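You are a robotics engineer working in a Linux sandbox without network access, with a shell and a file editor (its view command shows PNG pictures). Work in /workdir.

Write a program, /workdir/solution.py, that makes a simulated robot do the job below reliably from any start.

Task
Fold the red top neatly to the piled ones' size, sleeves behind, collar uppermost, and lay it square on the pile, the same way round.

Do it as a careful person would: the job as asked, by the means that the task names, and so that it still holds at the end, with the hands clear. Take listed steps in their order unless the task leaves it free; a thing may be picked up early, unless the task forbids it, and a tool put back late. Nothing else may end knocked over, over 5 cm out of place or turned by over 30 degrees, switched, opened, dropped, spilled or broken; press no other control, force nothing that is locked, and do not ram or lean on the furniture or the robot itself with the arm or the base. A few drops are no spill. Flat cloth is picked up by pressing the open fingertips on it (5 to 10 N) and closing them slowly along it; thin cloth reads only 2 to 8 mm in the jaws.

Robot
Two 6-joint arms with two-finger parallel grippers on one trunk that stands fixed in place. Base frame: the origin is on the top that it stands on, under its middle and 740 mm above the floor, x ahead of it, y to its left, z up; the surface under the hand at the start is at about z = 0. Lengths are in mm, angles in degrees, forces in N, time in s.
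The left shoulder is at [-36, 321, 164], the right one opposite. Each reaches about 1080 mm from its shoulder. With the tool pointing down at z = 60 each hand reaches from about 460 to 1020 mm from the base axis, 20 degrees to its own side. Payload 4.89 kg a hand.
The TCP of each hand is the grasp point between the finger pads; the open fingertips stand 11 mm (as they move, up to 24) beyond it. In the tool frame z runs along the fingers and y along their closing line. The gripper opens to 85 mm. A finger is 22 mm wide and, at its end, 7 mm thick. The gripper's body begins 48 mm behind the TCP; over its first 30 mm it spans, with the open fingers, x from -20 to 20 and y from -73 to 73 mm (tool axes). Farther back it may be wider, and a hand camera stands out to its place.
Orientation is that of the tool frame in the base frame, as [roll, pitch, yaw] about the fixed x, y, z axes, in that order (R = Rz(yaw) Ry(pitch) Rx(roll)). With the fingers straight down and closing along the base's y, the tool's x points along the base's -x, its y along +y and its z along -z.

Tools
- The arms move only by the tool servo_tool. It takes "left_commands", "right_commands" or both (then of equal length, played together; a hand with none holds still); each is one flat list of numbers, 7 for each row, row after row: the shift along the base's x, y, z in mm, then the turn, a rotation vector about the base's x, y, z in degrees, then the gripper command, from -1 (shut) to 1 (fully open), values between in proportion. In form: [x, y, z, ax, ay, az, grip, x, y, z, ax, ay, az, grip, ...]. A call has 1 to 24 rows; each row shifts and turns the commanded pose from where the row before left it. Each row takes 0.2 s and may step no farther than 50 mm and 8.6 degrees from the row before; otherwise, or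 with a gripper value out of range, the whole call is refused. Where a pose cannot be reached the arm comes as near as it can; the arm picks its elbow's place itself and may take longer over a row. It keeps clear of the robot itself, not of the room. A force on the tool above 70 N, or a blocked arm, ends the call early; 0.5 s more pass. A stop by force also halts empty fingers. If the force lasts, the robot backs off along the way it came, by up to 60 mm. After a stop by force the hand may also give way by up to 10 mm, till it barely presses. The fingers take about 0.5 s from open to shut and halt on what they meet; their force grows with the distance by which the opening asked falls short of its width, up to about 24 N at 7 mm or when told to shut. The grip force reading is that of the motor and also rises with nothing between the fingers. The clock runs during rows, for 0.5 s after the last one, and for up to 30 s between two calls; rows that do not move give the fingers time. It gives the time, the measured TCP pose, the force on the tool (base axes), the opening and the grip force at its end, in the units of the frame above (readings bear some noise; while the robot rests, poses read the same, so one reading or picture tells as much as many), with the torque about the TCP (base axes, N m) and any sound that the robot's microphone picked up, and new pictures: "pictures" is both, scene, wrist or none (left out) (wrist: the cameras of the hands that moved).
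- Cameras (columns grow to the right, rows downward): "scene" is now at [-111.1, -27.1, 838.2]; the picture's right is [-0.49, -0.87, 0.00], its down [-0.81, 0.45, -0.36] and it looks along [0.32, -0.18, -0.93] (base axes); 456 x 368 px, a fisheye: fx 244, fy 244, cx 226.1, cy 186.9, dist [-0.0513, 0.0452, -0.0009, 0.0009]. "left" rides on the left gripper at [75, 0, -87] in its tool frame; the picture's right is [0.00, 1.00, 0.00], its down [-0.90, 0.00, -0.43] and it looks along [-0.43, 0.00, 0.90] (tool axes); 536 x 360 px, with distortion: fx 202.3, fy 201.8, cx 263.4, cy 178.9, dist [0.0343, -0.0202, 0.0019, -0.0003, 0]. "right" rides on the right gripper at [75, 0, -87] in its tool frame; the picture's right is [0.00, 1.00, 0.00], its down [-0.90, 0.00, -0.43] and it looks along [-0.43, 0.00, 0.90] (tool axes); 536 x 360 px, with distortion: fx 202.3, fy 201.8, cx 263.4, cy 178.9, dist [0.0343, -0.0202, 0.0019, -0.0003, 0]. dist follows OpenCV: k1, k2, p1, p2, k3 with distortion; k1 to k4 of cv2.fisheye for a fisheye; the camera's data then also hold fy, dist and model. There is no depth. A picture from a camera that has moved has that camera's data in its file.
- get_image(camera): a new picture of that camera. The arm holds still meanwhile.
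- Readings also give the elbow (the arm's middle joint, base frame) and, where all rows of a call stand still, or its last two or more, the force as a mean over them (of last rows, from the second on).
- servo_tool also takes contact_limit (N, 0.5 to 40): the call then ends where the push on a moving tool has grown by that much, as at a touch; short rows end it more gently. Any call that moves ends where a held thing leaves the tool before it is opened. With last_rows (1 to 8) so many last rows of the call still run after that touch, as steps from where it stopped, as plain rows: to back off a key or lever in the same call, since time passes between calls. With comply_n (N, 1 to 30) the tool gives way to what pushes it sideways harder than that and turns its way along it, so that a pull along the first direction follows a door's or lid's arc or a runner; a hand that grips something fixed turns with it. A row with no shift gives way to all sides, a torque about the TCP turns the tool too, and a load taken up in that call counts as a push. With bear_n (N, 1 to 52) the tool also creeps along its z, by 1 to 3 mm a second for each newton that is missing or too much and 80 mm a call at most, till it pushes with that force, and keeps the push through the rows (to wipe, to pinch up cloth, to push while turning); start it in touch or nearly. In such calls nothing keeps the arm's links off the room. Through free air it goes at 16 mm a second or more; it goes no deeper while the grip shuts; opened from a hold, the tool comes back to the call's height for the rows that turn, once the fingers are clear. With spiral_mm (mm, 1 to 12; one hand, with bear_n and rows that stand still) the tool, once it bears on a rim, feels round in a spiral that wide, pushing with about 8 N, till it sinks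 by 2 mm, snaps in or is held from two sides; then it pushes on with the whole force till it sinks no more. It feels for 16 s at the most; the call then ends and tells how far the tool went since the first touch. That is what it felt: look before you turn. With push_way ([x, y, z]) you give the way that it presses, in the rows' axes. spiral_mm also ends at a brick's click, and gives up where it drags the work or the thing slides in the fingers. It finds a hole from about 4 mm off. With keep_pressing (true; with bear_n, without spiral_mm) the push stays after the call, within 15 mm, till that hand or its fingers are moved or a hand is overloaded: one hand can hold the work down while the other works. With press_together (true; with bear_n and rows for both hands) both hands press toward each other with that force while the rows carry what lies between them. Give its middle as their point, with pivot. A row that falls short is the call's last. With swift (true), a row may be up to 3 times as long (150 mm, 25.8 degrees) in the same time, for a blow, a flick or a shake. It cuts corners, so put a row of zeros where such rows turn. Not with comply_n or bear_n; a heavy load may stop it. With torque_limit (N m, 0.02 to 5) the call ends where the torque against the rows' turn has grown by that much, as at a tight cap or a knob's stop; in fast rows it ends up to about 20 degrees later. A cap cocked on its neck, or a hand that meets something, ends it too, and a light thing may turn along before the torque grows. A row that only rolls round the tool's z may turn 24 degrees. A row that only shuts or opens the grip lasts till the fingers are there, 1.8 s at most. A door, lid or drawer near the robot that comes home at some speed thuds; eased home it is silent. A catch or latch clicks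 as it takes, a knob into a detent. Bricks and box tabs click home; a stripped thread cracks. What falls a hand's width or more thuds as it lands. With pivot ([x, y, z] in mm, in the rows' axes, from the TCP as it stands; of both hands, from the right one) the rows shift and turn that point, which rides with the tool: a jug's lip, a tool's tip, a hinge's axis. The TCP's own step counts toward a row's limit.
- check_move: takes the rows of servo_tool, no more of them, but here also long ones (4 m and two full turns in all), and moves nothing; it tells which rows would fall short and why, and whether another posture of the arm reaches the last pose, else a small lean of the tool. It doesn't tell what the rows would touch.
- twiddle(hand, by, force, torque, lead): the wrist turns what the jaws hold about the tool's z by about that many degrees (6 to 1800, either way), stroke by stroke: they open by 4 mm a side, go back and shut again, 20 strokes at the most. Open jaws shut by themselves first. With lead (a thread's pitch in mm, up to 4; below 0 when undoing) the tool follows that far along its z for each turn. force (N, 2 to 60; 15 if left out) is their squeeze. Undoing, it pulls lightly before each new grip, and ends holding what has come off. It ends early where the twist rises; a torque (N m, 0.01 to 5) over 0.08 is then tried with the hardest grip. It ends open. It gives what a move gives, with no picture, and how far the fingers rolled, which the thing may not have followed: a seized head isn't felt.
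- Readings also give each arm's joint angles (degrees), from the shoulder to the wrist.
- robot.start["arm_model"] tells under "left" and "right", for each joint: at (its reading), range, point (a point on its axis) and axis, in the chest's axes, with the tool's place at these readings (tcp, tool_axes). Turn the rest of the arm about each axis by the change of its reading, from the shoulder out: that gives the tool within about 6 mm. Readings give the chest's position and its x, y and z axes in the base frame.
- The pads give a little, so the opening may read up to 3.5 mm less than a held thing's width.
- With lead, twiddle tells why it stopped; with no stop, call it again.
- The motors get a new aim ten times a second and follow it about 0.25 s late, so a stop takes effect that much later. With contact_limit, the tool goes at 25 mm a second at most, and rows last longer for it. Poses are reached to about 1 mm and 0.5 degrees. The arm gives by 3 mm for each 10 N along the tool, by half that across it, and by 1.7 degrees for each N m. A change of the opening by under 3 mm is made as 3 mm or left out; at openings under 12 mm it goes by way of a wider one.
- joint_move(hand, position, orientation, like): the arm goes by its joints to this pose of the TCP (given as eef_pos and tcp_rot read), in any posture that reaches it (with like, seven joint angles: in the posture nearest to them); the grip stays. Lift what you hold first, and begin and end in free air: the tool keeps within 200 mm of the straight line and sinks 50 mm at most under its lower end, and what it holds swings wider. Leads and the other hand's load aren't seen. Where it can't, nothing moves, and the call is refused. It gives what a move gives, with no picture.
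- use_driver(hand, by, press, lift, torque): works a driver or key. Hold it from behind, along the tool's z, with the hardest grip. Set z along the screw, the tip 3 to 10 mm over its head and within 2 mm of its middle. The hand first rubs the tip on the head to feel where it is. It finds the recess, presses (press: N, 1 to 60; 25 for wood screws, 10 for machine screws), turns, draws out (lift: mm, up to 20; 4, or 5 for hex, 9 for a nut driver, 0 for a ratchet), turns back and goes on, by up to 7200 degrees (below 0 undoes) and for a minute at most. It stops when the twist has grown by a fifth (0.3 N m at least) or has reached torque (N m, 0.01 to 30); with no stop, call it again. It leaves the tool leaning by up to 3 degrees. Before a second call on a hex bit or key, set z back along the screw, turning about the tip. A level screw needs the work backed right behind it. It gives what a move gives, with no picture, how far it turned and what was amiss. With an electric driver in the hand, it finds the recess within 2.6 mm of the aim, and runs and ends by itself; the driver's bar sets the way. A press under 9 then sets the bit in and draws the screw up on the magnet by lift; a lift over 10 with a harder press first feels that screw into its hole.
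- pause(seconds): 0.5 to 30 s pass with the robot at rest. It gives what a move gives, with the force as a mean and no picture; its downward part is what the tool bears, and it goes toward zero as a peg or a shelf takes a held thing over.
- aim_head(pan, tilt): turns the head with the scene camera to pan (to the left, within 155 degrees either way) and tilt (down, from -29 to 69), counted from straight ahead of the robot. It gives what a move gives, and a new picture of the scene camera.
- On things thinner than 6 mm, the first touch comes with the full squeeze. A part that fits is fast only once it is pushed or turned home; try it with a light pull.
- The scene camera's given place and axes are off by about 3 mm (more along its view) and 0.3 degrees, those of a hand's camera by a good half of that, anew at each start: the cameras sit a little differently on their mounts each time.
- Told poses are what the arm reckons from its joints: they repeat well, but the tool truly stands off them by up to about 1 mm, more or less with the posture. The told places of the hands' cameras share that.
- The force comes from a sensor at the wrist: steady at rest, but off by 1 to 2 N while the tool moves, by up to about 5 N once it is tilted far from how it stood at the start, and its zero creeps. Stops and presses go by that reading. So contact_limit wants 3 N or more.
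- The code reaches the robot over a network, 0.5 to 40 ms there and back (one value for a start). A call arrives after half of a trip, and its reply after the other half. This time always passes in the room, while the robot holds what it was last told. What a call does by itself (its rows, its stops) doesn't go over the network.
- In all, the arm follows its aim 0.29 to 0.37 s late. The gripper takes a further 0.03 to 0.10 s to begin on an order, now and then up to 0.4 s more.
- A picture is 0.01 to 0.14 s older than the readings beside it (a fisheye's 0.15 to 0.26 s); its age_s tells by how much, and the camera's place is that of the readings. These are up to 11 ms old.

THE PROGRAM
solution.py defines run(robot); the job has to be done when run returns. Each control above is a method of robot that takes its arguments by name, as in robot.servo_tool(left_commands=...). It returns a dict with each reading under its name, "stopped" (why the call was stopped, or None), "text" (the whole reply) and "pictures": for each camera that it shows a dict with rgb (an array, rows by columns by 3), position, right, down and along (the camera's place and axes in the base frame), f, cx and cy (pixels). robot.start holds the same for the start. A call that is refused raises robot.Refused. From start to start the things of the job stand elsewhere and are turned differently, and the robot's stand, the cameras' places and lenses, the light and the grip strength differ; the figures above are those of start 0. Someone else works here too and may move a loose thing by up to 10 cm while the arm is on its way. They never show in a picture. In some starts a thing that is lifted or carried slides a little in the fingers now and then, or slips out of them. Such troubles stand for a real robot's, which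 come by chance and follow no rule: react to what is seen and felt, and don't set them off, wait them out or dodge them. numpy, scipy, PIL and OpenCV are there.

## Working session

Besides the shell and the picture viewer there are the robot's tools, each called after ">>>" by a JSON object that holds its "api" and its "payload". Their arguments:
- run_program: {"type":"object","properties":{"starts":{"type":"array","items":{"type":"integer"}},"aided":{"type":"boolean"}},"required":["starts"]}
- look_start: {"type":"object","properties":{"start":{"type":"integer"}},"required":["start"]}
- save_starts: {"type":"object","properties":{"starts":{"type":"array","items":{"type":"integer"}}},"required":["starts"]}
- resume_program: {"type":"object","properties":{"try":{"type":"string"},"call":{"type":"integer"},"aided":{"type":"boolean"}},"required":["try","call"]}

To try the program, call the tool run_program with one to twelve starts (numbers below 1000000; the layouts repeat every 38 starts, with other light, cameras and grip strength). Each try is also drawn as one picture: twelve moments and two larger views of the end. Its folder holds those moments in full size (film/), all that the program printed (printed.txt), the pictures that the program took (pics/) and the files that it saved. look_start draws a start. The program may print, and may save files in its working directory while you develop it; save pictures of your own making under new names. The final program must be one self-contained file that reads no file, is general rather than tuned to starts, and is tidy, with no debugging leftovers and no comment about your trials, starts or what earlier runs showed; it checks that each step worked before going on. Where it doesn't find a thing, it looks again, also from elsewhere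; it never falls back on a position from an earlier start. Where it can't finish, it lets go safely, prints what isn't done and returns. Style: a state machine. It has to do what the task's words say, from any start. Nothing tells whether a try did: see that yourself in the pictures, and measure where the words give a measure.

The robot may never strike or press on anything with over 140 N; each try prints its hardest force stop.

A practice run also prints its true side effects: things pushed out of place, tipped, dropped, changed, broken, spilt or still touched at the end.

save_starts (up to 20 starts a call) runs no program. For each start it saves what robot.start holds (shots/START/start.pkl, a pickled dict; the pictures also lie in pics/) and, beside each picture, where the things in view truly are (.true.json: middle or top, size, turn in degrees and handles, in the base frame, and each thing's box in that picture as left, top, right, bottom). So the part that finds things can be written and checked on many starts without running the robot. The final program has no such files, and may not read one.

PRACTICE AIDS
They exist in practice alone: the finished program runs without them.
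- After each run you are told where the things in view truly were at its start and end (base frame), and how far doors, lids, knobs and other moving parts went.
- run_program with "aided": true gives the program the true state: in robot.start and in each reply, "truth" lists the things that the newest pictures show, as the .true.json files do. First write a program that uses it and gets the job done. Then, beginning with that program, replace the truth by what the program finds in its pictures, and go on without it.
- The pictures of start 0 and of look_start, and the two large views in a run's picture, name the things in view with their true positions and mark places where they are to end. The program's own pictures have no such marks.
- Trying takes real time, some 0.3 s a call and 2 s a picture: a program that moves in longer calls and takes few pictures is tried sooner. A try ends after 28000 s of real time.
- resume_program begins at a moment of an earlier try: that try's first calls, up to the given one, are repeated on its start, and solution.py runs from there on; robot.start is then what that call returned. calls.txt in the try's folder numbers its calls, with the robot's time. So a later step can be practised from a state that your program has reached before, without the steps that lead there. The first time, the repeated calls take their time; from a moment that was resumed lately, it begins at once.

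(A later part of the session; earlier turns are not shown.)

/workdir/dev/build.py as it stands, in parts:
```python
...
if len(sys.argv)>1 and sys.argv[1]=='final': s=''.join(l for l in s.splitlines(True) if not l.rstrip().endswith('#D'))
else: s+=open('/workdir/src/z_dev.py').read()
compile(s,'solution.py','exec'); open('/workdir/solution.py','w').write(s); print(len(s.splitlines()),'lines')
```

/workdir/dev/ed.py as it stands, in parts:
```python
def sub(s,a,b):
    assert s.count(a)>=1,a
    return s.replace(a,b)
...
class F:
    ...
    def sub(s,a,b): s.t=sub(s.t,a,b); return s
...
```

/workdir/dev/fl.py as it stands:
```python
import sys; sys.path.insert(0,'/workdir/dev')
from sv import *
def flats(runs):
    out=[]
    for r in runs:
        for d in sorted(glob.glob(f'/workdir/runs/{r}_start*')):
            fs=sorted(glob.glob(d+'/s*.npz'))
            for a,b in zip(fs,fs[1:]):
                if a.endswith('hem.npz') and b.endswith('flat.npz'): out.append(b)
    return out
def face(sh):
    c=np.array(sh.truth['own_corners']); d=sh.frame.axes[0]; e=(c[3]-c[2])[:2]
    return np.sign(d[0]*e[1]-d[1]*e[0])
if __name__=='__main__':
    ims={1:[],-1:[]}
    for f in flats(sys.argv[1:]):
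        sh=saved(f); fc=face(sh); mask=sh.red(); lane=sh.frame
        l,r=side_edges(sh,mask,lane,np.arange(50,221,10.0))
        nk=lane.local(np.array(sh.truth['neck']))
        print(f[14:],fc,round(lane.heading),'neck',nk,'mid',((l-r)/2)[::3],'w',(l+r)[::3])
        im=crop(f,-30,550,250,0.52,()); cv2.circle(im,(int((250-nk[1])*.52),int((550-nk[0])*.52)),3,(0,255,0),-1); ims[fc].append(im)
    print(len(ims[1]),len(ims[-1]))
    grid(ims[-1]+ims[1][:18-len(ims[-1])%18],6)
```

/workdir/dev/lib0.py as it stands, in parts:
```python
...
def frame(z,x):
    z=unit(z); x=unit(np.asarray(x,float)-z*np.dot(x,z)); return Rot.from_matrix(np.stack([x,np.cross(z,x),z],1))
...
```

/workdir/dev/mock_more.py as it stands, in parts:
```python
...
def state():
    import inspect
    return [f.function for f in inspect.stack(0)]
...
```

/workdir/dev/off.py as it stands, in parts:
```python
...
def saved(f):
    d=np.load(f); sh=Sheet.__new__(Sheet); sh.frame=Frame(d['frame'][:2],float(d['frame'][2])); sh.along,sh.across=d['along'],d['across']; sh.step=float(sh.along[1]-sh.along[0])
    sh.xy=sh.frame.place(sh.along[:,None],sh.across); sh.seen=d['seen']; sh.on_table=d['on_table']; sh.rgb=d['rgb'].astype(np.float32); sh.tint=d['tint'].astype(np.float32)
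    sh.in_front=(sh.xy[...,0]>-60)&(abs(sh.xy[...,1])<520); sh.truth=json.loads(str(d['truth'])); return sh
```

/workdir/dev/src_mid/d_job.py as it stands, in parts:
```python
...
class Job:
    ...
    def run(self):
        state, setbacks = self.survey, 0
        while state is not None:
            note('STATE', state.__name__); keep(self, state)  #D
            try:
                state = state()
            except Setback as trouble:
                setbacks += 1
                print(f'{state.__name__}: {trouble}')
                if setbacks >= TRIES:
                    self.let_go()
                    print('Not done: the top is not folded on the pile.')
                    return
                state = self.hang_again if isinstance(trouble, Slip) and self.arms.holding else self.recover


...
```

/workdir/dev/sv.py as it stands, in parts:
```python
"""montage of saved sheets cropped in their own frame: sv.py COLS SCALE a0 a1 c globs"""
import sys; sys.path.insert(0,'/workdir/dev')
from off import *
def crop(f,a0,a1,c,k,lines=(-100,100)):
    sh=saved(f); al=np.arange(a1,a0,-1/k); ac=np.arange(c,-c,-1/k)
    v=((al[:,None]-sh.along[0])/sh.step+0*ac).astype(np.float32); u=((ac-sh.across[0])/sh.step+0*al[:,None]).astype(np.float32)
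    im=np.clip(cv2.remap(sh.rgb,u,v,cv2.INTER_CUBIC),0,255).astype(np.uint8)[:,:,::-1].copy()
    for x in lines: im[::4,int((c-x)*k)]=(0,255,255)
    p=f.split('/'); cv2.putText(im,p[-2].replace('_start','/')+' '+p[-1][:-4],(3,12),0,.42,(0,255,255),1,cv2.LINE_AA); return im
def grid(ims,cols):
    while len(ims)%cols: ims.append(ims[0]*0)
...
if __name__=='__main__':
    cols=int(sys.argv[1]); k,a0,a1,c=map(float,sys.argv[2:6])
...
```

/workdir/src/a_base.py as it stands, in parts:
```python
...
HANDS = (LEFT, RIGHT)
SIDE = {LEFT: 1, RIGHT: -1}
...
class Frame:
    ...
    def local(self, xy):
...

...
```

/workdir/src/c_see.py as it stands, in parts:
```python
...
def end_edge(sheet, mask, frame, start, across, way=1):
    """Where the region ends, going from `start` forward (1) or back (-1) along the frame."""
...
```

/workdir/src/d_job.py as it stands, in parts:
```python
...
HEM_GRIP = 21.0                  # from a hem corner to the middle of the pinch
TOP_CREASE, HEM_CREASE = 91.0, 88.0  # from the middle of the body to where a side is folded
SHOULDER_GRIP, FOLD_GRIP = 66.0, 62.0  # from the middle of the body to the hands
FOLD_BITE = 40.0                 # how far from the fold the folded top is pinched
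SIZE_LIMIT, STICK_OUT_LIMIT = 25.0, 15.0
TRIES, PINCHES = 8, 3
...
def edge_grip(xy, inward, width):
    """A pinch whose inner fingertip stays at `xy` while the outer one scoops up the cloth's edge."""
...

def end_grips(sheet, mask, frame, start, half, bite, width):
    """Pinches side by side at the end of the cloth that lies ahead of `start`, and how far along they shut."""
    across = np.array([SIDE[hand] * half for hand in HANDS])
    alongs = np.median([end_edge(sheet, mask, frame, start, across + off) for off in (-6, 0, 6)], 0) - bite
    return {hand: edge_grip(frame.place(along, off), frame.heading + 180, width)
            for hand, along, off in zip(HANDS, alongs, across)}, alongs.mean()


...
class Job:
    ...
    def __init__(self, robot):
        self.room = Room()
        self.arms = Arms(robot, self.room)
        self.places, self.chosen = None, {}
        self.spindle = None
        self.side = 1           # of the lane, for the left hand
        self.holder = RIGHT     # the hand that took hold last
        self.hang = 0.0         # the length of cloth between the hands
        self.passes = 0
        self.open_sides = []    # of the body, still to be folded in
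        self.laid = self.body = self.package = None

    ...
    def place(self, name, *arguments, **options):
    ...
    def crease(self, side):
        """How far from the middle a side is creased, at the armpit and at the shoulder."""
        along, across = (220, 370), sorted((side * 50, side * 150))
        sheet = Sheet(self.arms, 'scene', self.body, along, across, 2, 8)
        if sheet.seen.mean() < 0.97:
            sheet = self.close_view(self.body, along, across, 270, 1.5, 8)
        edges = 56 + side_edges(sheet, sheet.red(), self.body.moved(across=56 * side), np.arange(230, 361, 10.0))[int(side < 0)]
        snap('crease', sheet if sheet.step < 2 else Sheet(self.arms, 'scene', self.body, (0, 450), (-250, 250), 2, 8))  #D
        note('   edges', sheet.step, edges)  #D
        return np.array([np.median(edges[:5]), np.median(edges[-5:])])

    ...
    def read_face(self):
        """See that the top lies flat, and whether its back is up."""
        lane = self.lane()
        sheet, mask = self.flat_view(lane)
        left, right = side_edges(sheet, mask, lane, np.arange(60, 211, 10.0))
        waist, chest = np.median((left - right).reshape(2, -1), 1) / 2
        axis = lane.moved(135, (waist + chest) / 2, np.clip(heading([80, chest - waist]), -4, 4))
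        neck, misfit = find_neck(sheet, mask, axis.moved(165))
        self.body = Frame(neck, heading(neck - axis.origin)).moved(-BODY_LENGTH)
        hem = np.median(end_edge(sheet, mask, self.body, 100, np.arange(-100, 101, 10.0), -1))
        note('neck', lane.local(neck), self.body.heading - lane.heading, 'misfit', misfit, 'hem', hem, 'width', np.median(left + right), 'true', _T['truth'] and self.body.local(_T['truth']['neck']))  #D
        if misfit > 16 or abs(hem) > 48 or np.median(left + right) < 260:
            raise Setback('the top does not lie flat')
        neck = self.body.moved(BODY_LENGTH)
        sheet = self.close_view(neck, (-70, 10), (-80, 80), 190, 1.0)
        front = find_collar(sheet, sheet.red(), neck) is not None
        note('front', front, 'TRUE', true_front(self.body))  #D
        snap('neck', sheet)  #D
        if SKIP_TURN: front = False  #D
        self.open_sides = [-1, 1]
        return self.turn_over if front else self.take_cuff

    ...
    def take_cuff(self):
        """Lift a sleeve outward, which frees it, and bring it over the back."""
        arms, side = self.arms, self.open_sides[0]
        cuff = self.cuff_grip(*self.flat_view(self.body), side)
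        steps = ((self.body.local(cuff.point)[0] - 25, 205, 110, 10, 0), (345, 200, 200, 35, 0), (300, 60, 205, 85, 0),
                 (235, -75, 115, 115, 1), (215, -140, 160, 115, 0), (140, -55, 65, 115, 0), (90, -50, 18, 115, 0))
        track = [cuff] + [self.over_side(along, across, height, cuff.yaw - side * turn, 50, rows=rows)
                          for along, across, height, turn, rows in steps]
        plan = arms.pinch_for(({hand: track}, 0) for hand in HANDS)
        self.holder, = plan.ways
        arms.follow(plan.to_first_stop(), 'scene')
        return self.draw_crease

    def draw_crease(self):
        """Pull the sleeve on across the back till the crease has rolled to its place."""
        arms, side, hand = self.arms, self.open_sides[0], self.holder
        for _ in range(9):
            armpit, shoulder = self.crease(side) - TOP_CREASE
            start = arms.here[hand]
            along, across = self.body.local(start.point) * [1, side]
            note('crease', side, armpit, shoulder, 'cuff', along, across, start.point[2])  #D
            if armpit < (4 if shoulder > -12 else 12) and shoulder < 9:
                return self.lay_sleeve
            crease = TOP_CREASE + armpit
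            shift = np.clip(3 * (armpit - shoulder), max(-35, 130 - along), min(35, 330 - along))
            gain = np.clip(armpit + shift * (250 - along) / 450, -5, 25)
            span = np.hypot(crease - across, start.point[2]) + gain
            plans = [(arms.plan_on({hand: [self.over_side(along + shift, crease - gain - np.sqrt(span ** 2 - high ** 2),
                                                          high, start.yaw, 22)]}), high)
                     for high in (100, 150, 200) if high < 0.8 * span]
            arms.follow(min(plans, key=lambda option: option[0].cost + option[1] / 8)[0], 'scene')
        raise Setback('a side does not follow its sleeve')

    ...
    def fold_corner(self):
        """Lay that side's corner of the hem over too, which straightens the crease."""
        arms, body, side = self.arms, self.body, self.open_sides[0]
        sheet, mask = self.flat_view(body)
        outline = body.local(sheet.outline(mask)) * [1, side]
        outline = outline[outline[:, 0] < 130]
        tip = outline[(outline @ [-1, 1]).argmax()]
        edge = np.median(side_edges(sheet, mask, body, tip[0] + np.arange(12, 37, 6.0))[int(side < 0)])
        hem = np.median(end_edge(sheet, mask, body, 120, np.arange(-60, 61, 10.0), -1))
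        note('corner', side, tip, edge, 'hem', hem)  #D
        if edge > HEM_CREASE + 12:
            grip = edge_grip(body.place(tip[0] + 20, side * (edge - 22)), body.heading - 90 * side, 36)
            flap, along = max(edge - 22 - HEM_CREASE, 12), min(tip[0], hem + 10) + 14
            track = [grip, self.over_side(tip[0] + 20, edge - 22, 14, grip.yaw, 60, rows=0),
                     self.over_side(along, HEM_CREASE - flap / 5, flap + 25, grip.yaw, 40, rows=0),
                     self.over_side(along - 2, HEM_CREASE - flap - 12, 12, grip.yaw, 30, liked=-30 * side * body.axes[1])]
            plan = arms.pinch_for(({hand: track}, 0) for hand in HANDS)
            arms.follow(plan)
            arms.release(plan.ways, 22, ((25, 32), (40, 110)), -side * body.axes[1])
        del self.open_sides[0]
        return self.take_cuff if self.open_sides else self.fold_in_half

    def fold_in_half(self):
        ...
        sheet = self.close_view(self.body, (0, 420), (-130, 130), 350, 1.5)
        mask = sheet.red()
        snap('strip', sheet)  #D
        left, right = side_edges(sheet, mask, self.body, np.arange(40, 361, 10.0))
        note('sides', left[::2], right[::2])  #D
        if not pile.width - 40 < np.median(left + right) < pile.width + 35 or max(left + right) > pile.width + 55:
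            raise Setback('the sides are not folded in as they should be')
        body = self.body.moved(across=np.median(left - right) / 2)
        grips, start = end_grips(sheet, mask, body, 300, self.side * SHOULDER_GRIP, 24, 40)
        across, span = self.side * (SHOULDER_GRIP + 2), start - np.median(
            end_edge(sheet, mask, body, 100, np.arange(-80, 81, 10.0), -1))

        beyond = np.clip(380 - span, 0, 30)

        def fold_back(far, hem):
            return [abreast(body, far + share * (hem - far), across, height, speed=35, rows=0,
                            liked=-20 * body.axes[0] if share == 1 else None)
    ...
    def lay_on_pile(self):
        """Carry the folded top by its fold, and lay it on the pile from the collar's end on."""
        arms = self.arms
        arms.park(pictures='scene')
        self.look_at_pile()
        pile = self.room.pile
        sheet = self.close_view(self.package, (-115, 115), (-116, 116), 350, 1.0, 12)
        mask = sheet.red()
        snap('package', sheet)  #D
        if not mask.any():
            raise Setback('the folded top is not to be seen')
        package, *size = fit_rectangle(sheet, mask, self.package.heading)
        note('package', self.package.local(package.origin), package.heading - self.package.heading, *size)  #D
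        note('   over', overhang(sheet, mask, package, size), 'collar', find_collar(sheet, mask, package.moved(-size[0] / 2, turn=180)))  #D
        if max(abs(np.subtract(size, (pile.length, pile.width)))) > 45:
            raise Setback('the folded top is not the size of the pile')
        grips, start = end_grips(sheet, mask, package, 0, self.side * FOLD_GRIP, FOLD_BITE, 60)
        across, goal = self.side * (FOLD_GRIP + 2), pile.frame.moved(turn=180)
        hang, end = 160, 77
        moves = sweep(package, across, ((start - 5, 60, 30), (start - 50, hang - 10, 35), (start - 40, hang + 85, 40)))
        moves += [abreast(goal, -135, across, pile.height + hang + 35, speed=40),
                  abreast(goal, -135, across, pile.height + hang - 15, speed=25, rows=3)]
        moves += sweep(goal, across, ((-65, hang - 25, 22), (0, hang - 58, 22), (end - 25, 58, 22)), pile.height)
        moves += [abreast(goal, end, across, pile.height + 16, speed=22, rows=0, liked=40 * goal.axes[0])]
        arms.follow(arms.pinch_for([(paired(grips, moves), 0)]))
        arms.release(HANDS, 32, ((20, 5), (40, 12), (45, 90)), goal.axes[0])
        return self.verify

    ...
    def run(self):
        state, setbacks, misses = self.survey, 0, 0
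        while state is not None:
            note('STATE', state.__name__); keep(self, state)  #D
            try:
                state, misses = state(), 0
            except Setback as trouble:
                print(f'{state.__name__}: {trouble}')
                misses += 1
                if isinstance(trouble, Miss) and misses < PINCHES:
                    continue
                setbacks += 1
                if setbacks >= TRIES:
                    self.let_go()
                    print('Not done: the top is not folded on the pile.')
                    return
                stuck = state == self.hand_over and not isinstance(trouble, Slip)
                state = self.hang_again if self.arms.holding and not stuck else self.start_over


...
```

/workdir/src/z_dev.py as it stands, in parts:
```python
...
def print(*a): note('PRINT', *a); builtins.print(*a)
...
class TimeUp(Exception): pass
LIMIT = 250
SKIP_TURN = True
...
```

```bash
cd /workdir && for d in runs/03*; do echo == $d;  grep -v '^      T' $d/log.txt | grep '^#' | sed -E 's/ +/ /g; s/([0-9])\.([] ])/\1\2/g' | awk '{print $1,$2,$3,$4}' | xargs | cut -c1-1100;  grep '^#' $d/log.txt | tail -3 | sed -E 's/ +/ /g'; grep sides $d/log.txt; done; python3 dev/sv.py 4 0.9 -30 540 215 'runs/030_start0/s0[5-9]*flat*.npz' 'runs/030_start0/s1*flat*.npz' 'runs/030_start0/s*strip*.npz' 'runs/031_start22/s0[5-9]*flat*.npz' 'runs/031_start22/s1*flat*.npz' 'runs/031_start22/s*strip*.npz'; nproc; uptime
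```

```text
== runs/030_start0
#1 servo4 t=103.1 r=665 #2 servo5 t=105.2 r=669 #3 servo5 t=107.2 r=675 #4 servo6 t=109.7 r=677 #5 servo4 t=112.0 r=688 #6 servo15 t=115.9 r=721 #7 servo4 t=117.5 r=736 #8 servo10 t=120.4 r=769 #9 servo4 t=122.0 r=778 #10 servo4 t=123.6 r=782 #11 servo8 t=126.4 r=785 #12 servo5 t=129.1 r=801 #13 servo5 t=130.9 r=815 #14 servo4 t=132.5 r=823 #15 servo7 t=135.3 r=829 #16 servo8 t=138.5 r=833 #17 servo4 t=140.7 r=847 #18 servo15 t=144.4 r=925 #19 servo4 t=146.1 r=945 #20 servo3 t=147.4 r=959 #21 servo2 t=148.7 r=977 #22 servo12 t=151.9 r=1063 #23 servo4 t=153.5 r=1084 #24 servo7 t=156.2 r=1091 #25 servo9 t=159.2 r=1099 #26 servo5 t=161.8 r=1139 #27 servo3 t=163.2 r=1164 #28 servo4 t=164.7 r=1182 #29 servo8 t=167.4 r=1189 #30 servo6 t=170.2 r=1193 #31 servo5 t=176.8 r=1276 #32 servo4 t=179.9 r=1322
#30 servo6 t=170.2 r=1193 [429. -4. 48.] w39.6 f[-0. 0. 1.] [ 446. -150. 51.] w40.0 f[0. 0. 0.]
#31 servo5 t=176.8 r=1276 [446. 6. 27.] w4.0 f[-3. -1. 8.] [ 464. -139. 28.] w0.0 f[-1. -0. 7.]
#32 servo4 t=179.9 r=1322 [446. 7. 104.] w30.2 f[ 0. -1. 1.] [ 464. -140. 105.] w29.9 f[ 1. 0. -1.]
sides [ 90.  92.  95.  97.  99. 101. 101. 101.  99.  98.  98.  96.  95.  95.  90.  86.  83.] [ 89.  89.  92.  95.  97.  97. 100. 106. 111. 111. 106.  98.  89.  80.  72.  64.  55.]
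== runs/031_start22
#1 servo10 t=102.4 r=705 #2 servo5 t=104.3 r=709 #3 servo5 t=106.3 r=714 #4 servo10 t=109.5 r=717 #5 servo4 t=111.6 r=727 #6 servo15 t=115.2 r=760 #7 servo8 t=118.3 r=785 #8 servo3 t=119.7 r=797 #9 servo1 t=121.5 r=813 #10 servo3 t=122.7 r=825 #11 servo1 t=123.6 r=833 #12 servo1 t=124.5 r=841 #13 servo1 t=125.4 r=849 #14 servo8 t=127.9 r=869 #15 servo11 t=130.8 r=893 #16 servo4 t=132.2 r=899 #17 servo8 t=134.9 r=904 #18 servo6 t=137.1 r=906 #19 servo5 t=139.0 r=915 #20 servo5 t=140.6 r=926 #21 servo5 t=142.2 r=938 #22 servo6 t=144.2 r=944 #23 servo10 t=147.5 r=947 #24 servo4 t=149.6 r=959 #25 servo15 t=153.3 r=995 #26 servo3 t=154.6 r=1010 #27 servo3 t=155.9 r=1029 #28 servo1 t=156.8 r=1039 #29 servo11 t=159.7 r=1067 #30 servo4 t=161.1 r=1077 #31 servo9 t=164.1 r=1084 #32 servo6 t=166.3 r=1088 #33 servo5 t=168.5 r=1101 #34 servo4 t=169.9 r=1111 #35 servo4 t=171.3 r=1119 #36 servo5 t=173.0 r=1125 #37 servo6 t=175.6 r=1129 #38 servo5 t=182.2 r=1176 #39 servo4 t=184.7 r=1194
#37 servo6 t=175.6 r=1129 [257. 124. 49.] w40.3 f[0. 0. 0.] [370. 51. 50.] w40.3 f[0. 1. 0.]
#38 servo5 t=182.2 r=1176 [248. 106. 27.] w2.2 f[1. 0. 7.] [361. 34. 28.] w0.0 f[0. 1. 6.]
#39 servo4 t=184.7 r=1194 [248. 106. 104.] w30.0 f[ 0. 0. -1.] [362. 34. 106.] w30.0 f[ 0. 0. -1.]
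sides [ 90.  99. 104. 106. 107. 107. 105. 105. 104. 104. 102. 102. 104. 102. 104. 101. 105.] [ 89.  92.  95.  98.  98. 100. 100. 100.  98.  98.  97.  97.  94.  92.  91.  88.  85.]
2
 17:35:51 up 10:32,  0 users,  load average: 0.01, 0.02, 0.00
```

View /workdir/dev/v.png

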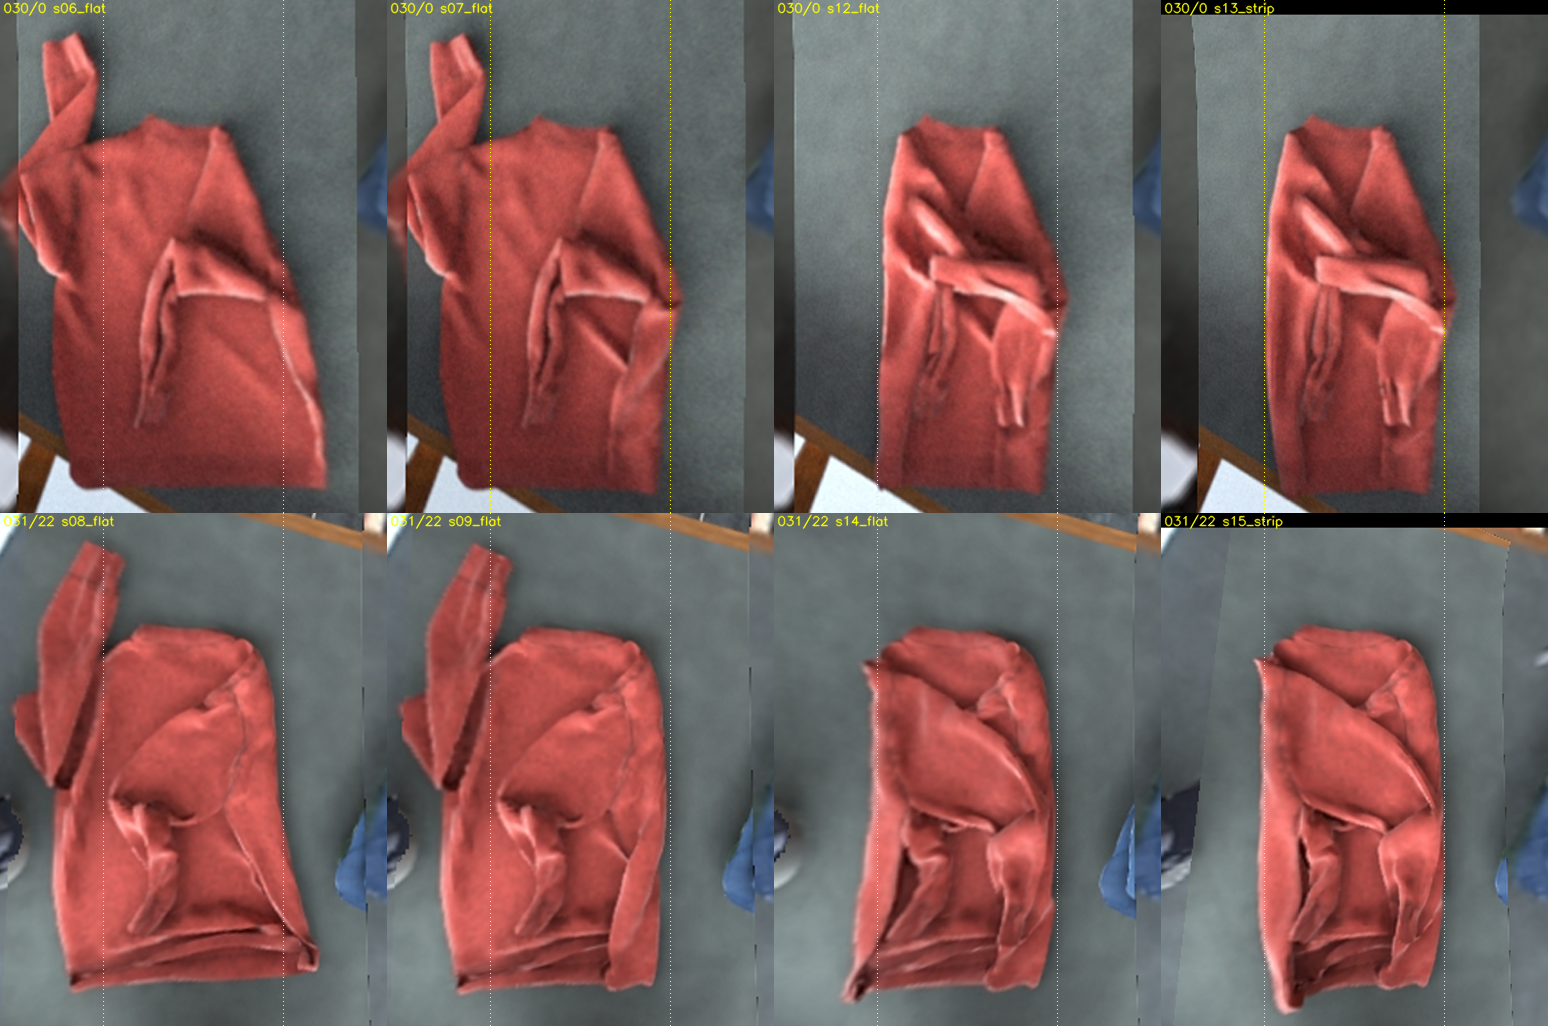

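```bash
cd /workdir && cat > dev/pf.py <<'E'
"""package and final side by side, both with the collar up"""
import sys; sys.path.insert(0,'/workdir/dev')
from sv import *
ims=[]; k=float(os.environ.get('K',0.85))
for r in sys.argv[1:]:
  for d in sorted(glob.glob(f'/workdir/runs/{r}*'),key=lambda d:int(d.split('start')[1])):
    fs=sorted(glob.glob(d+'/s*_package.npz')+glob.glob(d+'/s*_final.npz'),key=lambda f:int(f.split('/s')[-1].split('_')[0]))
    for f in fs:
        sh=saved(f); im=crop(f,-150,150,150,k,())
        if 'package' in f: im=crop(f,-150,150,150,k,())[::-1,::-1].copy(); im[-16:]=0
        else: cv2.rectangle(im,(int(48*k),int(48*k)),(int(252*k),int(252*k)),(0,255,255),1)
        im[:16]=0; t=sh.truth or {}
        cv2.putText(im,d[14:].replace('_start','/')+' '+f.split('/')[-1][:7]+' z%s'%t.get('top_z'),(3,12),0,.42,(0,255,255),1,cv2.LINE_AA); ims.append(im)
grid(ims,int(os.environ.get('C',6)))
E
python3 dev/pf.py 028
```

```text
(no output)
```

View /workdir/dev/v.png

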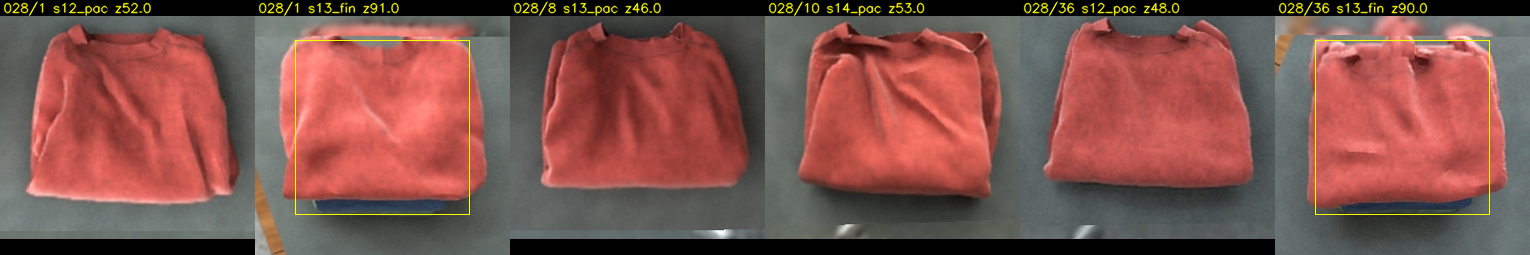

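```bash
cd /workdir && cat > /tmp/e.py <<'E'
import sys; sys.path.insert(0,'/workdir/dev')
from ed import F
with F('src/d_job.py') as f:
    f.sub('''TOP_CREASE, HEM_CREASE = 91.0, 88.0''','''HEM_CREASE, ARMPIT_CREASE, SHOULDER_CREASE = 87.0, 86.0, 91.0''')
    f.sub("along, across = (220, 370), sorted","along, across = (210, 370), sorted")
    f.sub("np.arange(230, 361, 10.0))[int(side < 0)]","np.arange(220, 361, 10.0))[int(side < 0)]")
    f.sub('''(345, 200, 200, 35, 0), (300, 60, 205, 85, 0),
                 (235, -75, 115, 115, 1),''','''(350, 210, 190, 35, 0), (335, 80, 190, 80, 0),
                 (315, -30, 125, 110, 1),''')
    f.sub("for _ in range(9):\n            armpit, shoulder = self.crease(side) - TOP_CREASE","for _ in range(10):\n            armpit, shoulder = self.crease(side) - [ARMPIT_CREASE, SHOULDER_CREASE]")
    f.sub('''            crease = TOP_CREASE + armpit
            shift = np.clip(3 * (armpit - shoulder), max(-35, 130 - along), min(35, 330 - along))
''','''            crease = ARMPIT_CREASE + armpit
            shift = 3 * (armpit - shoulder) if shoulder < 45 else 230 - along
            shift = np.clip(shift, max(-40, 130 - along), min(35, 350 - along))
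''')
    f.sub("min(tip[0], hem + 10) + 14","max(tip[0], hem) + 20")
    f.sub("if edge > HEM_CREASE + 12:","if edge > HEM_CREASE + 14:")
    f.sub('''def end_grips(sheet, mask, frame, start, half, bite, width):
    """Pinches side by side at the end of the cloth that lies ahead of `start`, and how far along they shut."""
    across = np.array([SIDE[hand] * half for hand in HANDS])
    alongs = np.median([end_edge(sheet, mask, frame, start, across + off) for off in (-6, 0, 6)], 0) - bite
    return {hand: edge_grip(frame.place(along, off), frame.heading + 180, width)
''','''def end_grips(sheet, mask, frame, start, half, bite):
    """Pinches side by side at the end of the cloth that lies ahead of `start`, and how far along they shut."""
    across = np.array([SIDE[hand] * half for hand in HANDS])
    alongs = np.min([end_edge(sheet, mask, frame, start, across + off) for off in (-7, 0, 7)], 0) - bite
    return {hand: edge_grip(frame.place(along, off), frame.heading + 180, bite + 22)
''')
    f.sub("self.side * SHOULDER_GRIP, 24, 40)","self.side * SHOULDER_GRIP, SHOULDER_BITE + 8 * self.misses)")
    f.sub("self.side * FOLD_GRIP, FOLD_BITE, 60)","self.side * FOLD_GRIP, FOLD_BITE)")
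    f.sub("FOLD_BITE = 40.0                 # how far from the fold the folded top is pinched","SHOULDER_BITE, FOLD_BITE = 28.0, 39.0  # how far from its edge the cloth is pinched")
    f.sub("SHOULDER_GRIP, FOLD_GRIP = 66.0, 62.0","SHOULDER_GRIP, FOLD_GRIP = 65.0, 62.0")
    f.sub("        self.passes = 0\n        self.open_sides","        self.passes = self.misses = 0\n        self.open_sides")
    f.sub("state, setbacks, misses = self.survey, 0, 0","state, setbacks = self.survey, 0")
    f.sub("state, misses = state(), 0","state, self.misses = state(), 0")
    f.sub('''                misses += 1
                if isinstance(trouble, Miss) and misses < PINCHES:
                    continue
''','''                self.misses = (self.misses + 1) % PINCHES if isinstance(trouble, Miss) else 0
                if self.misses:
                    continue
''')
    f.sub("        if SKIP_TURN: front = False  #D\n","")
with F('src/z_dev.py') as f:
    f.sub("LIMIT = 250","LIMIT = 290")
E
python3 /tmp/e.py; sed -n '/def fold_in_half/,/def lay_on_pile/p' src/d_job.py | grep -n "span" ; python3 dev/build.py && dev/mockall.sh 5 7 | cut -c1-60; grep -E 'crease|PRINT|FINAL' /tmp/mk/5/log.txt; cat /tmp/mk/*.out
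```

```text
13:        across, span = self.side * (SHOULDER_GRIP + 2), start - np.median(
16:        beyond = np.clip(380 - span, 0, 30)
25:                    + fold_back(far, far + 40 - span - beyond)), (470 - far) / 5) for far in (470, 440, 410, 380))
30:        note('drawn', far, 'span', span, 'hem', hem, 'expected', far + 40 - span)  #D
32:        if abs(far + 40 - span - hem) > 30:
33:            hem = far + 40 - span
1810 lines
5:  1 [ 140. -240.] 45.0 2 -1 [460. 120.] -127.5 3[('left', 
7:  1 [ 120. -260.] 52.5 4 -1 [ 220. -300.] 82.5 6[('left', 
STATE draw_crease
crease -1 79.0 74.0 cuff 315.0 -30.0 125.0
crease -1 53.0 48.0 cuff 275.0 -96.3 100.0
crease -1 29.0 24.0 cuff 235.0 -148.3 100.0
crease -1 4.0 -1.0 cuff 250.0 -199.9 100.0
crease -1 -1.0 -6.0 cuff 265.0 -208.1 100.0
STATE draw_crease
crease 1 63.0 58.0 cuff 315.0 -30.0 125.0
crease 1 61.0 56.0 cuff 275.0 -97.8 100.0
crease 1 35.0 30.0 cuff 235.0 -149.6 100.0
crease 1 11.0 6.0 cuff 250.0 -201.1 100.0
crease 1 -1.0 -6.0 cuff 265.0 -223.7 100.0
FINAL [0. 0.] 0.0 195.0 195.0 over -0.5 -0.5 pile 195 195 collar 0
```

```bash
cd /workdir && sed -i 's/np.clip(380 - span, 0, 30)/np.clip(374 - span, 0, 28)/' src/d_job.py && python3 dev/build.py
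```

```text
1810 lines
```

>>> {"api": "run_program", "payload": {"starts": [3,5,7,8,10,26], "aided": true}}

```text
start 3: the program ran to its end; ended at 194 s after 83 calls; force stops 0; side effects: none; picture: runs/032_start3/film.png
truly, at the start (base frame, mm): red thermal top middle [220.0, -11.0, 27.0], its own corners (two of the hem, then the upper outer ends) [[277.0, -89.0, 2.0], [126.0, 83.0, 4.0], [205.0, 39.0, 1.0], [237.0, -17.0, 1.0]], the middle of its top edge [130.0, -13.0, 2.0], 16% lying open; folded blue thermal top middle [461.0, -234.0, 39.0], turned 108.0 degrees; folded green thermal top middle [464.0, -245.0, 13.0], turned 106.0 degrees
truly, at the end (base frame, mm): red thermal top middle [486.0, -240.0, 68.0], its own corners (two of the hem, then the upper outer ends) [[416.0, -189.0, 64.0], [477.0, -314.0, 61.0], [438.0, -195.0, 68.0], [450.0, -318.0, 65.0]], the middle of its top edge [361.0, -239.0, 58.0], 24% lying open; folded blue thermal top middle [461.0, -234.0, 39.0], turned 108.0 degrees; folded green thermal top middle [464.0, -245.0, 13.0], turned 106.0 degrees

start 5: the program ran to its end; ended at 210 s after 83 calls; force stops 0; side effects: none; picture: runs/032_start5/film.png
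truly, at the start (base frame, mm): red thermal top middle [305.0, 56.0, 27.0], its own corners (two of the hem, then the upper outer ends) [[393.0, 17.0, 2.0], [177.0, 93.0, 4.0], [268.0, 93.0, 1.0], [323.0, 59.0, 1.0]], the middle of its top edge [228.0, 11.0, 2.0], 16% lying open; folded blue thermal top middle [564.0, -253.0, 39.0], turned 168.0 degrees; folded green thermal top middle [583.0, -251.0, 13.0], turned 166.0 degrees
truly, at the end (base frame, mm): red thermal top middle [593.0, -247.0, 65.0], its own corners (two of the hem, then the upper outer ends) [[535.0, -233.0, 64.0], [620.0, -229.0, 57.0], [575.0, -324.0, 54.0], [650.0, -350.0, 46.0]], the middle of its top edge [588.0, -382.0, 18.0], 25% lying open; folded blue thermal top middle [564.0, -253.0, 39.0], turned 168.0 degrees; folded green thermal top middle [583.0, -251.0, 13.0], turned 166.0 degrees

start 7: the program ran to its end; ended at 226 s after 91 calls; force stops 0; side effects: none; picture: runs/032_start7/film.png
truly, at the start (base frame, mm): red thermal top middle [258.0, -61.0, 27.0], its own corners (two of the hem, then the upper outer ends) [[333.0, -122.0, 2.0], [143.0, 7.0, 4.0], [231.0, -16.0, 1.0], [276.0, -62.0, 1.0]], the middle of its top edge [172.0, -85.0, 2.0], 16% lying open; folded blue thermal top middle [531.0, -181.0, 39.0], turned 151.0 degrees; folded green thermal top middle [556.0, -178.0, 13.0], turned 148.0 degrees
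truly, at the end (base frame, mm): red thermal top middle [550.0, -158.0, 68.0], its own corners (two of the hem, then the upper outer ends) [[508.0, -180.0, 66.0], [588.0, -210.0, 69.0], [499.0, -142.0, 60.0], [532.0, -255.0, 61.0]], the middle of its top edge [445.0, -246.0, 61.0], 24% lying open; folded blue thermal top middle [531.0, -181.0, 39.0], turned 151.0 degrees; folded green thermal top middle [556.0, -178.0, 13.0], turned 148.0 degrees

start 8: the program ran to its end; ended at 291 s after 123 calls; force stops 0; side effects: none; picture: runs/032_start8/film.png
truly, at the start (base frame, mm): red thermal top middle [323.0, -18.0, 27.0], its own corners (two of the hem, then the upper outer ends) [[405.0, -68.0, 2.0], [199.0, 33.0, 4.0], [290.0, 23.0, 1.0], [340.0, -17.0, 1.0]], the middle of its top edge [240.0, -54.0, 2.0], 16% lying open; folded blue thermal top middle [535.0, -323.0, 39.0], turned 116.0 degrees; folded green thermal top middle [541.0, -332.0, 13.0], turned 113.0 degrees
truly, at the end (base frame, mm): red thermal top middle [219.0, 116.0, 12.0], its own corners (two of the hem, then the upper outer ends) [[104.0, 167.0, 14.0], [169.0, 231.0, 17.0], [263.0, -19.0, 33.0], [339.0, 18.0, 11.0]], the middle of its top edge [357.0, -31.0, 2.0], 41% lying open; star knob middle [-78.0, 78.0, 12.0], turned 135.0 degrees
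take_cuff: a cuff is not to be seen

start 10: the program ran to its end; ended at 211 s after 86 calls; force stops 0; side effects: none; picture: runs/032_start10/film.png
truly, at the start (base frame, mm): red thermal top middle [299.0, -50.0, 27.0], its own corners (two of the hem, then the upper outer ends) [[386.0, -93.0, 2.0], [172.0, -9.0, 4.0], [263.0, -13.0, 1.0], [317.0, -48.0, 1.0]], the middle of its top edge [220.0, -93.0, 2.0], 16% lying open; folded blue thermal top middle [569.0, -301.0, 39.0], turned 160.0 degrees; folded green thermal top middle [593.0, -297.0, 13.0], turned 158.0 degrees
truly, at the end (base frame, mm): red thermal top middle [594.0, -283.0, 67.0], its own corners (two of the hem, then the upper outer ends) [[548.0, -305.0, 65.0], [613.0, -342.0, 66.0], [555.0, -336.0, 58.0], [588.0, -369.0, 57.0]], the middle of its top edge [516.0, -392.0, 51.0], 23% lying open; folded blue thermal top middle [570.0, -301.0, 39.0], turned 160.0 degrees; folded green thermal top middle [593.0, -297.0, 13.0], turned 158.0 degrees

start 26: the program ran to its end; ended at 226 s after 88 calls; force stops 0; side effects: none; picture: runs/032_start26/film.png
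truly, at the start (base frame, mm): red thermal top middle [297.0, 8.0, 27.0], its own corners (two of the hem, then the upper outer ends) [[392.0, -8.0, 2.0], [163.0, 12.0, 4.0], [251.0, 34.0, 1.0], [313.0, 16.0, 1.0]], the middle of its top edge [233.0, -55.0, 2.0], 16% lying open; folded blue thermal top middle [509.0, -155.0, 39.0], turned 113.0 degrees; folded green thermal top middle [514.0, -165.0, 13.0], turned 111.0 degrees
truly, at the end (base frame, mm): red thermal top middle [532.0, -157.0, 68.0], its own corners (two of the hem, then the upper outer ends) [[479.0, -89.0, 61.0], [513.0, -198.0, 56.0], [452.0, -170.0, 58.0], [490.0, -229.0, 64.0]], the middle of its top edge [408.0, -199.0, 47.0], 23% lying open; folded blue thermal top middle [509.0, -155.0, 39.0], turned 113.0 degrees
```

```bash
cd /workdir; cat > dev/sum.py <<'E'
import sys,re,glob
for d in sorted(glob.glob(f'/workdir/runs/{sys.argv[1]}_start*'),key=lambda d:int(d.split('start')[1])):
    print('==',d.split('start')[1]); cr=[]
    for l in open(d+'/log.txt'):
        l=re.sub(r' +',' ',re.sub(r'(\d)\.0?([ \]\n])',r'\1\2',l)).strip()
        if l.startswith('crease'):
            p=l.split(); cr.append('(%s,%s|%d,%d,%s)'%(p[2],p[3],float(p[5]),float(p[6]),p[7])); continue
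        if cr and l.startswith('STATE'): print('  ',*cr[-int(sys.argv[2]) if len(sys.argv)>2 else 0:],len(cr)); cr=[]
        if re.match(r'PRINT|ASTRAY|neck|front|sides|package|over|FINAL|drawn|PILE|TIME|Trace|place lane',l): print(l[:190])
E
python3 dev/sum.py 032; K=1.25 C=4 python3 dev/pf.py 032
```

```text
== 3
place lane 1 [ 100 -240] 45 15
place lane -1 [ 160 -280] 82.5 21
neck [394 20] 2.5 misfit 10.9 hem 23 width 302 true [410 26]
front False TRUE -1
   (55,62|315,-30,125) (37,41|275,-98,100) (11,12|263,-150,100) (1,-4|260,-173,100) 4
   (55,40|315,-30,125) (29,32|350,-98,100) (13,22|341,-151,100) (1,14|314,-189,100) (1,14|275,-202,100) (-1,4|236,-209,100) 6
sides [ 84 87 92 95 96 96 98 96 95 96 96 95 101 104 105 105 107] [89 94 95 97 98 98 97 97 95 97 94 92 86 85 89 94 94]
drawn 470 span 335.5 hem 163 expected 174.5
package [-10 -5] 0.4 192.7 204.2
over 10.1 collar None
FINAL [-2 -1] -0.1 211.8 216.3 over 8.3 24.6 pile 198.3 182.9 collar None
== 5
place lane 1 [100 260] -45 5
place lane -1 [ 400 -180] 120 5
neck [410 20] 2.1 misfit 15 hem -16 width 321 true [403 15]
front False TRUE -1
   (59,40|315,-30,125) (33,28|350,-98,100) (11,10|350,-150,100) (1,2|350,-173,100) 4
   (58,19|315,-30,125) (15,-1|350,-98,100) (3,-11|350,-130,100) 3
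sides [ 95 99 101 102 104 104 102 104 98 95 92 90 86 81 74 67 60] [101 103 104 101 101 100 98 97 94 92 91 92 92 92 92 94 88]
drawn 470 span 335.5 hem 199 expected 174.5
package [-24 37] 12.6 176.3 217.8
over 26.2 collar None
FINAL [-4 19] -2.5 200.7 183.1 over 46.5 34 pile 193.4 195.5 collar None
== 7
place lane 1 [ 120 -260] 52.5 8
place lane -1 [460 120] -127.5 14
neck [410 -4] -1.1 misfit 7.8 hem -1 width 314 true [407 24]
front False TRUE -1
   (67,80|315,-30,125) (53,62|275,-97,100) (29,26|235,-149,100) (7,4|244,-200,100) (1,-4|253,-215,100) 5
   (63,58|315,-30,125) (57,58|275,-97,100) (35,38|235,-149,100) (11,16|226,-201,100) (1,0|211,-222,100) 5
sides [ 83 89 95 98 99 100 100 99 99 96 98 98 99 101 102 101 99] [ 95 97 98 101 103 103 101 100 97 92 89 85 85 80 85 86 86]
drawn 470 span 370 hem 129 expected 140
package [-12 -21] 1.2 210.3 209.8
over 7.7 collar None
FINAL [-4 -1] 2.6 203.1 219.5 over 9.7 23.3 pile 192.5 187.4 collar None
== 8
place lane 1 [100 260] -45 5
neck [401 35] 4 misfit 7.5 hem 14 width 318 true [407 13]
front False TRUE -1
   (55,42|315,-30,125) (33,24|350,-98,100) (9,12|350,-150,100) (-1,-2|341,-173,100) 4
PRINT take_cuff: a cuff is not to be seen
neck [401 -29] -2.9 misfit 2.9 hem 23 width 317 true [401 4]
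front False TRUE 1
   (59,59|315,-30,125) (43,56|275,-98,100) (21,24|235,-150,100) (-7,0|226,-193,100) 4
   (66,79|315,-30,125) (51,56|275,-97,100) (31,29|235,-149,100) (9,-2|241,-201,100) (-2,-11|274,-220,100) 5
sides [ 85 98 105 105 105 102 101 99 98 96 95 95 93 90 90 89 86] [ 99 101 107 110 109 109 106 101 98 94 91 92 94 97 100 100 98]
TIME UP
== 10
place lane 1 [ 120 -280] 45 10
place lane -1 [ 400 -220] 120 16
neck [397 8] 0.4 misfit 8.3 hem 2 width 314 true [402 15]
front False TRUE -1
   (59,53|315,-30,125) (52,53|275,-98,100) (26,30|235,-150,100) (2,-3|223,-201,100) 4
   (63,58|315,-30,125) (55,58|275,-97,100) (35,38|235,-149,100) (11,4|226,-201,100) (-1,-10|247,-226,100) 5
sides [ 96 99 101 102 101 99 98 96 96 93 92 87 86 83 83 81 77] [ 89 98 100 103 104 104 103 101 98 95 94 92 88 86 86 89 94]
drawn 470 span 363.5 hem 135 expected 146.5
package [-11 -7] 0.8 214.4 203.7
over 5.9 collar None
FINAL [-0 8] 2 204.9 201.2 over 9.3 19.4 pile 193.2 183.3 collar None
== 26
place lane 1 [ 140 -240] 60 11
place lane -1 [300 220] -105 12
neck [405 12] 1.1 misfit 6.9 hem 13 width 314 true [406 10]
front False TRUE -1
   (55,69|315,-30,125) (38,42|275,-98,100) (15,8|263,-150,100) (1,-2|284,-180,100) 4
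   (55,52|315,-30,125) (31,20|275,-98,100) (13,2|308,-150,100) (3,-6|341,-169,100) 4
sides [92 95 96 98 98 98 95 95 93 93 93 90 89 87 83 81 78] [ 98 100 100 100 100 99 101 104 92 89 88 88 88 85 85 91 88]
drawn 470 span 359 hem 161 expected 151
package [-17 17] -0.7 212.4 202.6
over 13.1 collar None
FINAL [ 2 -4] -3.8 214.7 212.9 over 10.3 23.8 pile 198.8 182.4 collar None
```

View /workdir/dev/v.png

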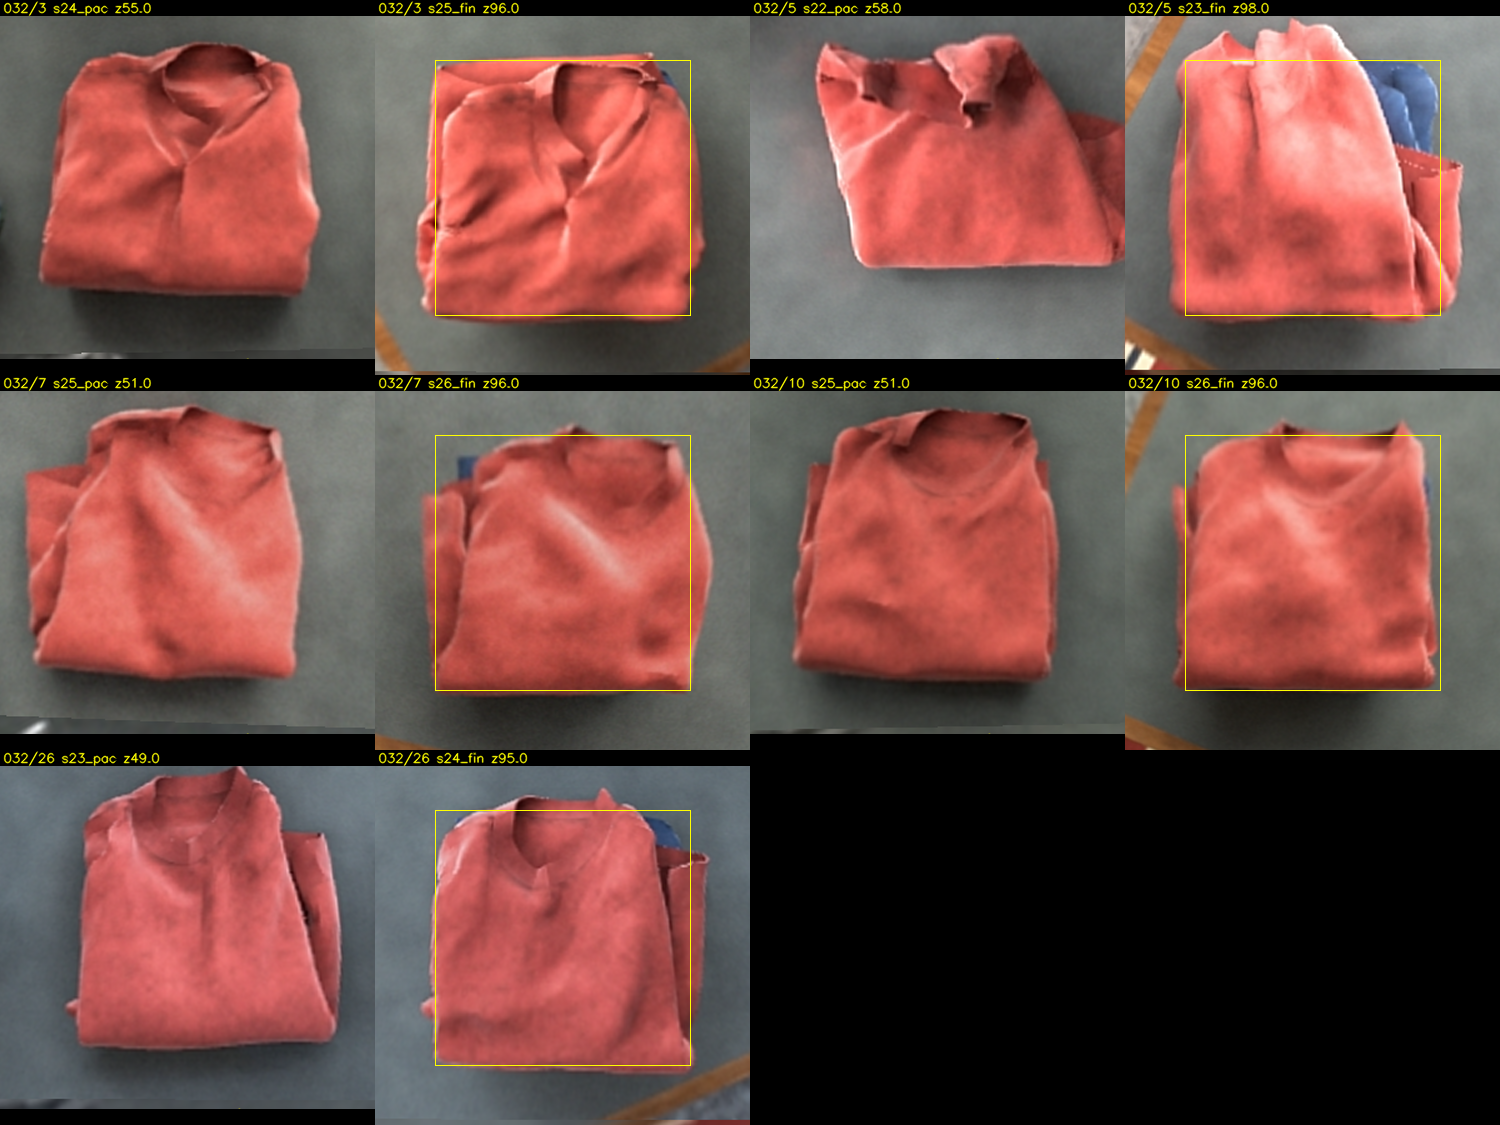

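```bash
cd /workdir && cat > dev/st2.py <<'E'
"""first flat, strip and drawn per start"""
import sys; sys.path.insert(0,'/workdir/dev')
from fl import *
ims=[];k=float(os.environ.get('K',0.62))
for f in flats(sys.argv[1:]):
    d=os.path.dirname(f); n=int(f.split('/s')[-1][:2]); fs=sorted(glob.glob(d+'/s*.npz'),key=lambda f:int(f.split('/s')[-1].split('_')[0]))[n-1:]
    nxt=[i for i,g in enumerate(fs) if g.endswith('hem.npz')]; fs=fs[:nxt[0]] if nxt else fs
    fl=[g for g in fs if g.endswith('flat.npz')]
    pick=[fl[min(1,len(fl)-1)]]+([g for g in fs if g.endswith('strip.npz')][:1] or fl[-1:])+([g for g in fs if g.endswith('drawn.npz')][:1] or fl[-1:])
    for g in pick:
        sh=saved(g); im=crop(g,-30,560,210,k,(-100,0,100))
        if sh.truth: nk=sh.frame.local(np.array(sh.truth['neck'])); cv2.circle(im,(int((210-nk[1])*k),int((560-nk[0])*k)),3,(0,255,0),-1)
        ims.append(im)
grid(ims,6)
E
python3 dev/st2.py 032
```

```text
(no output)
```

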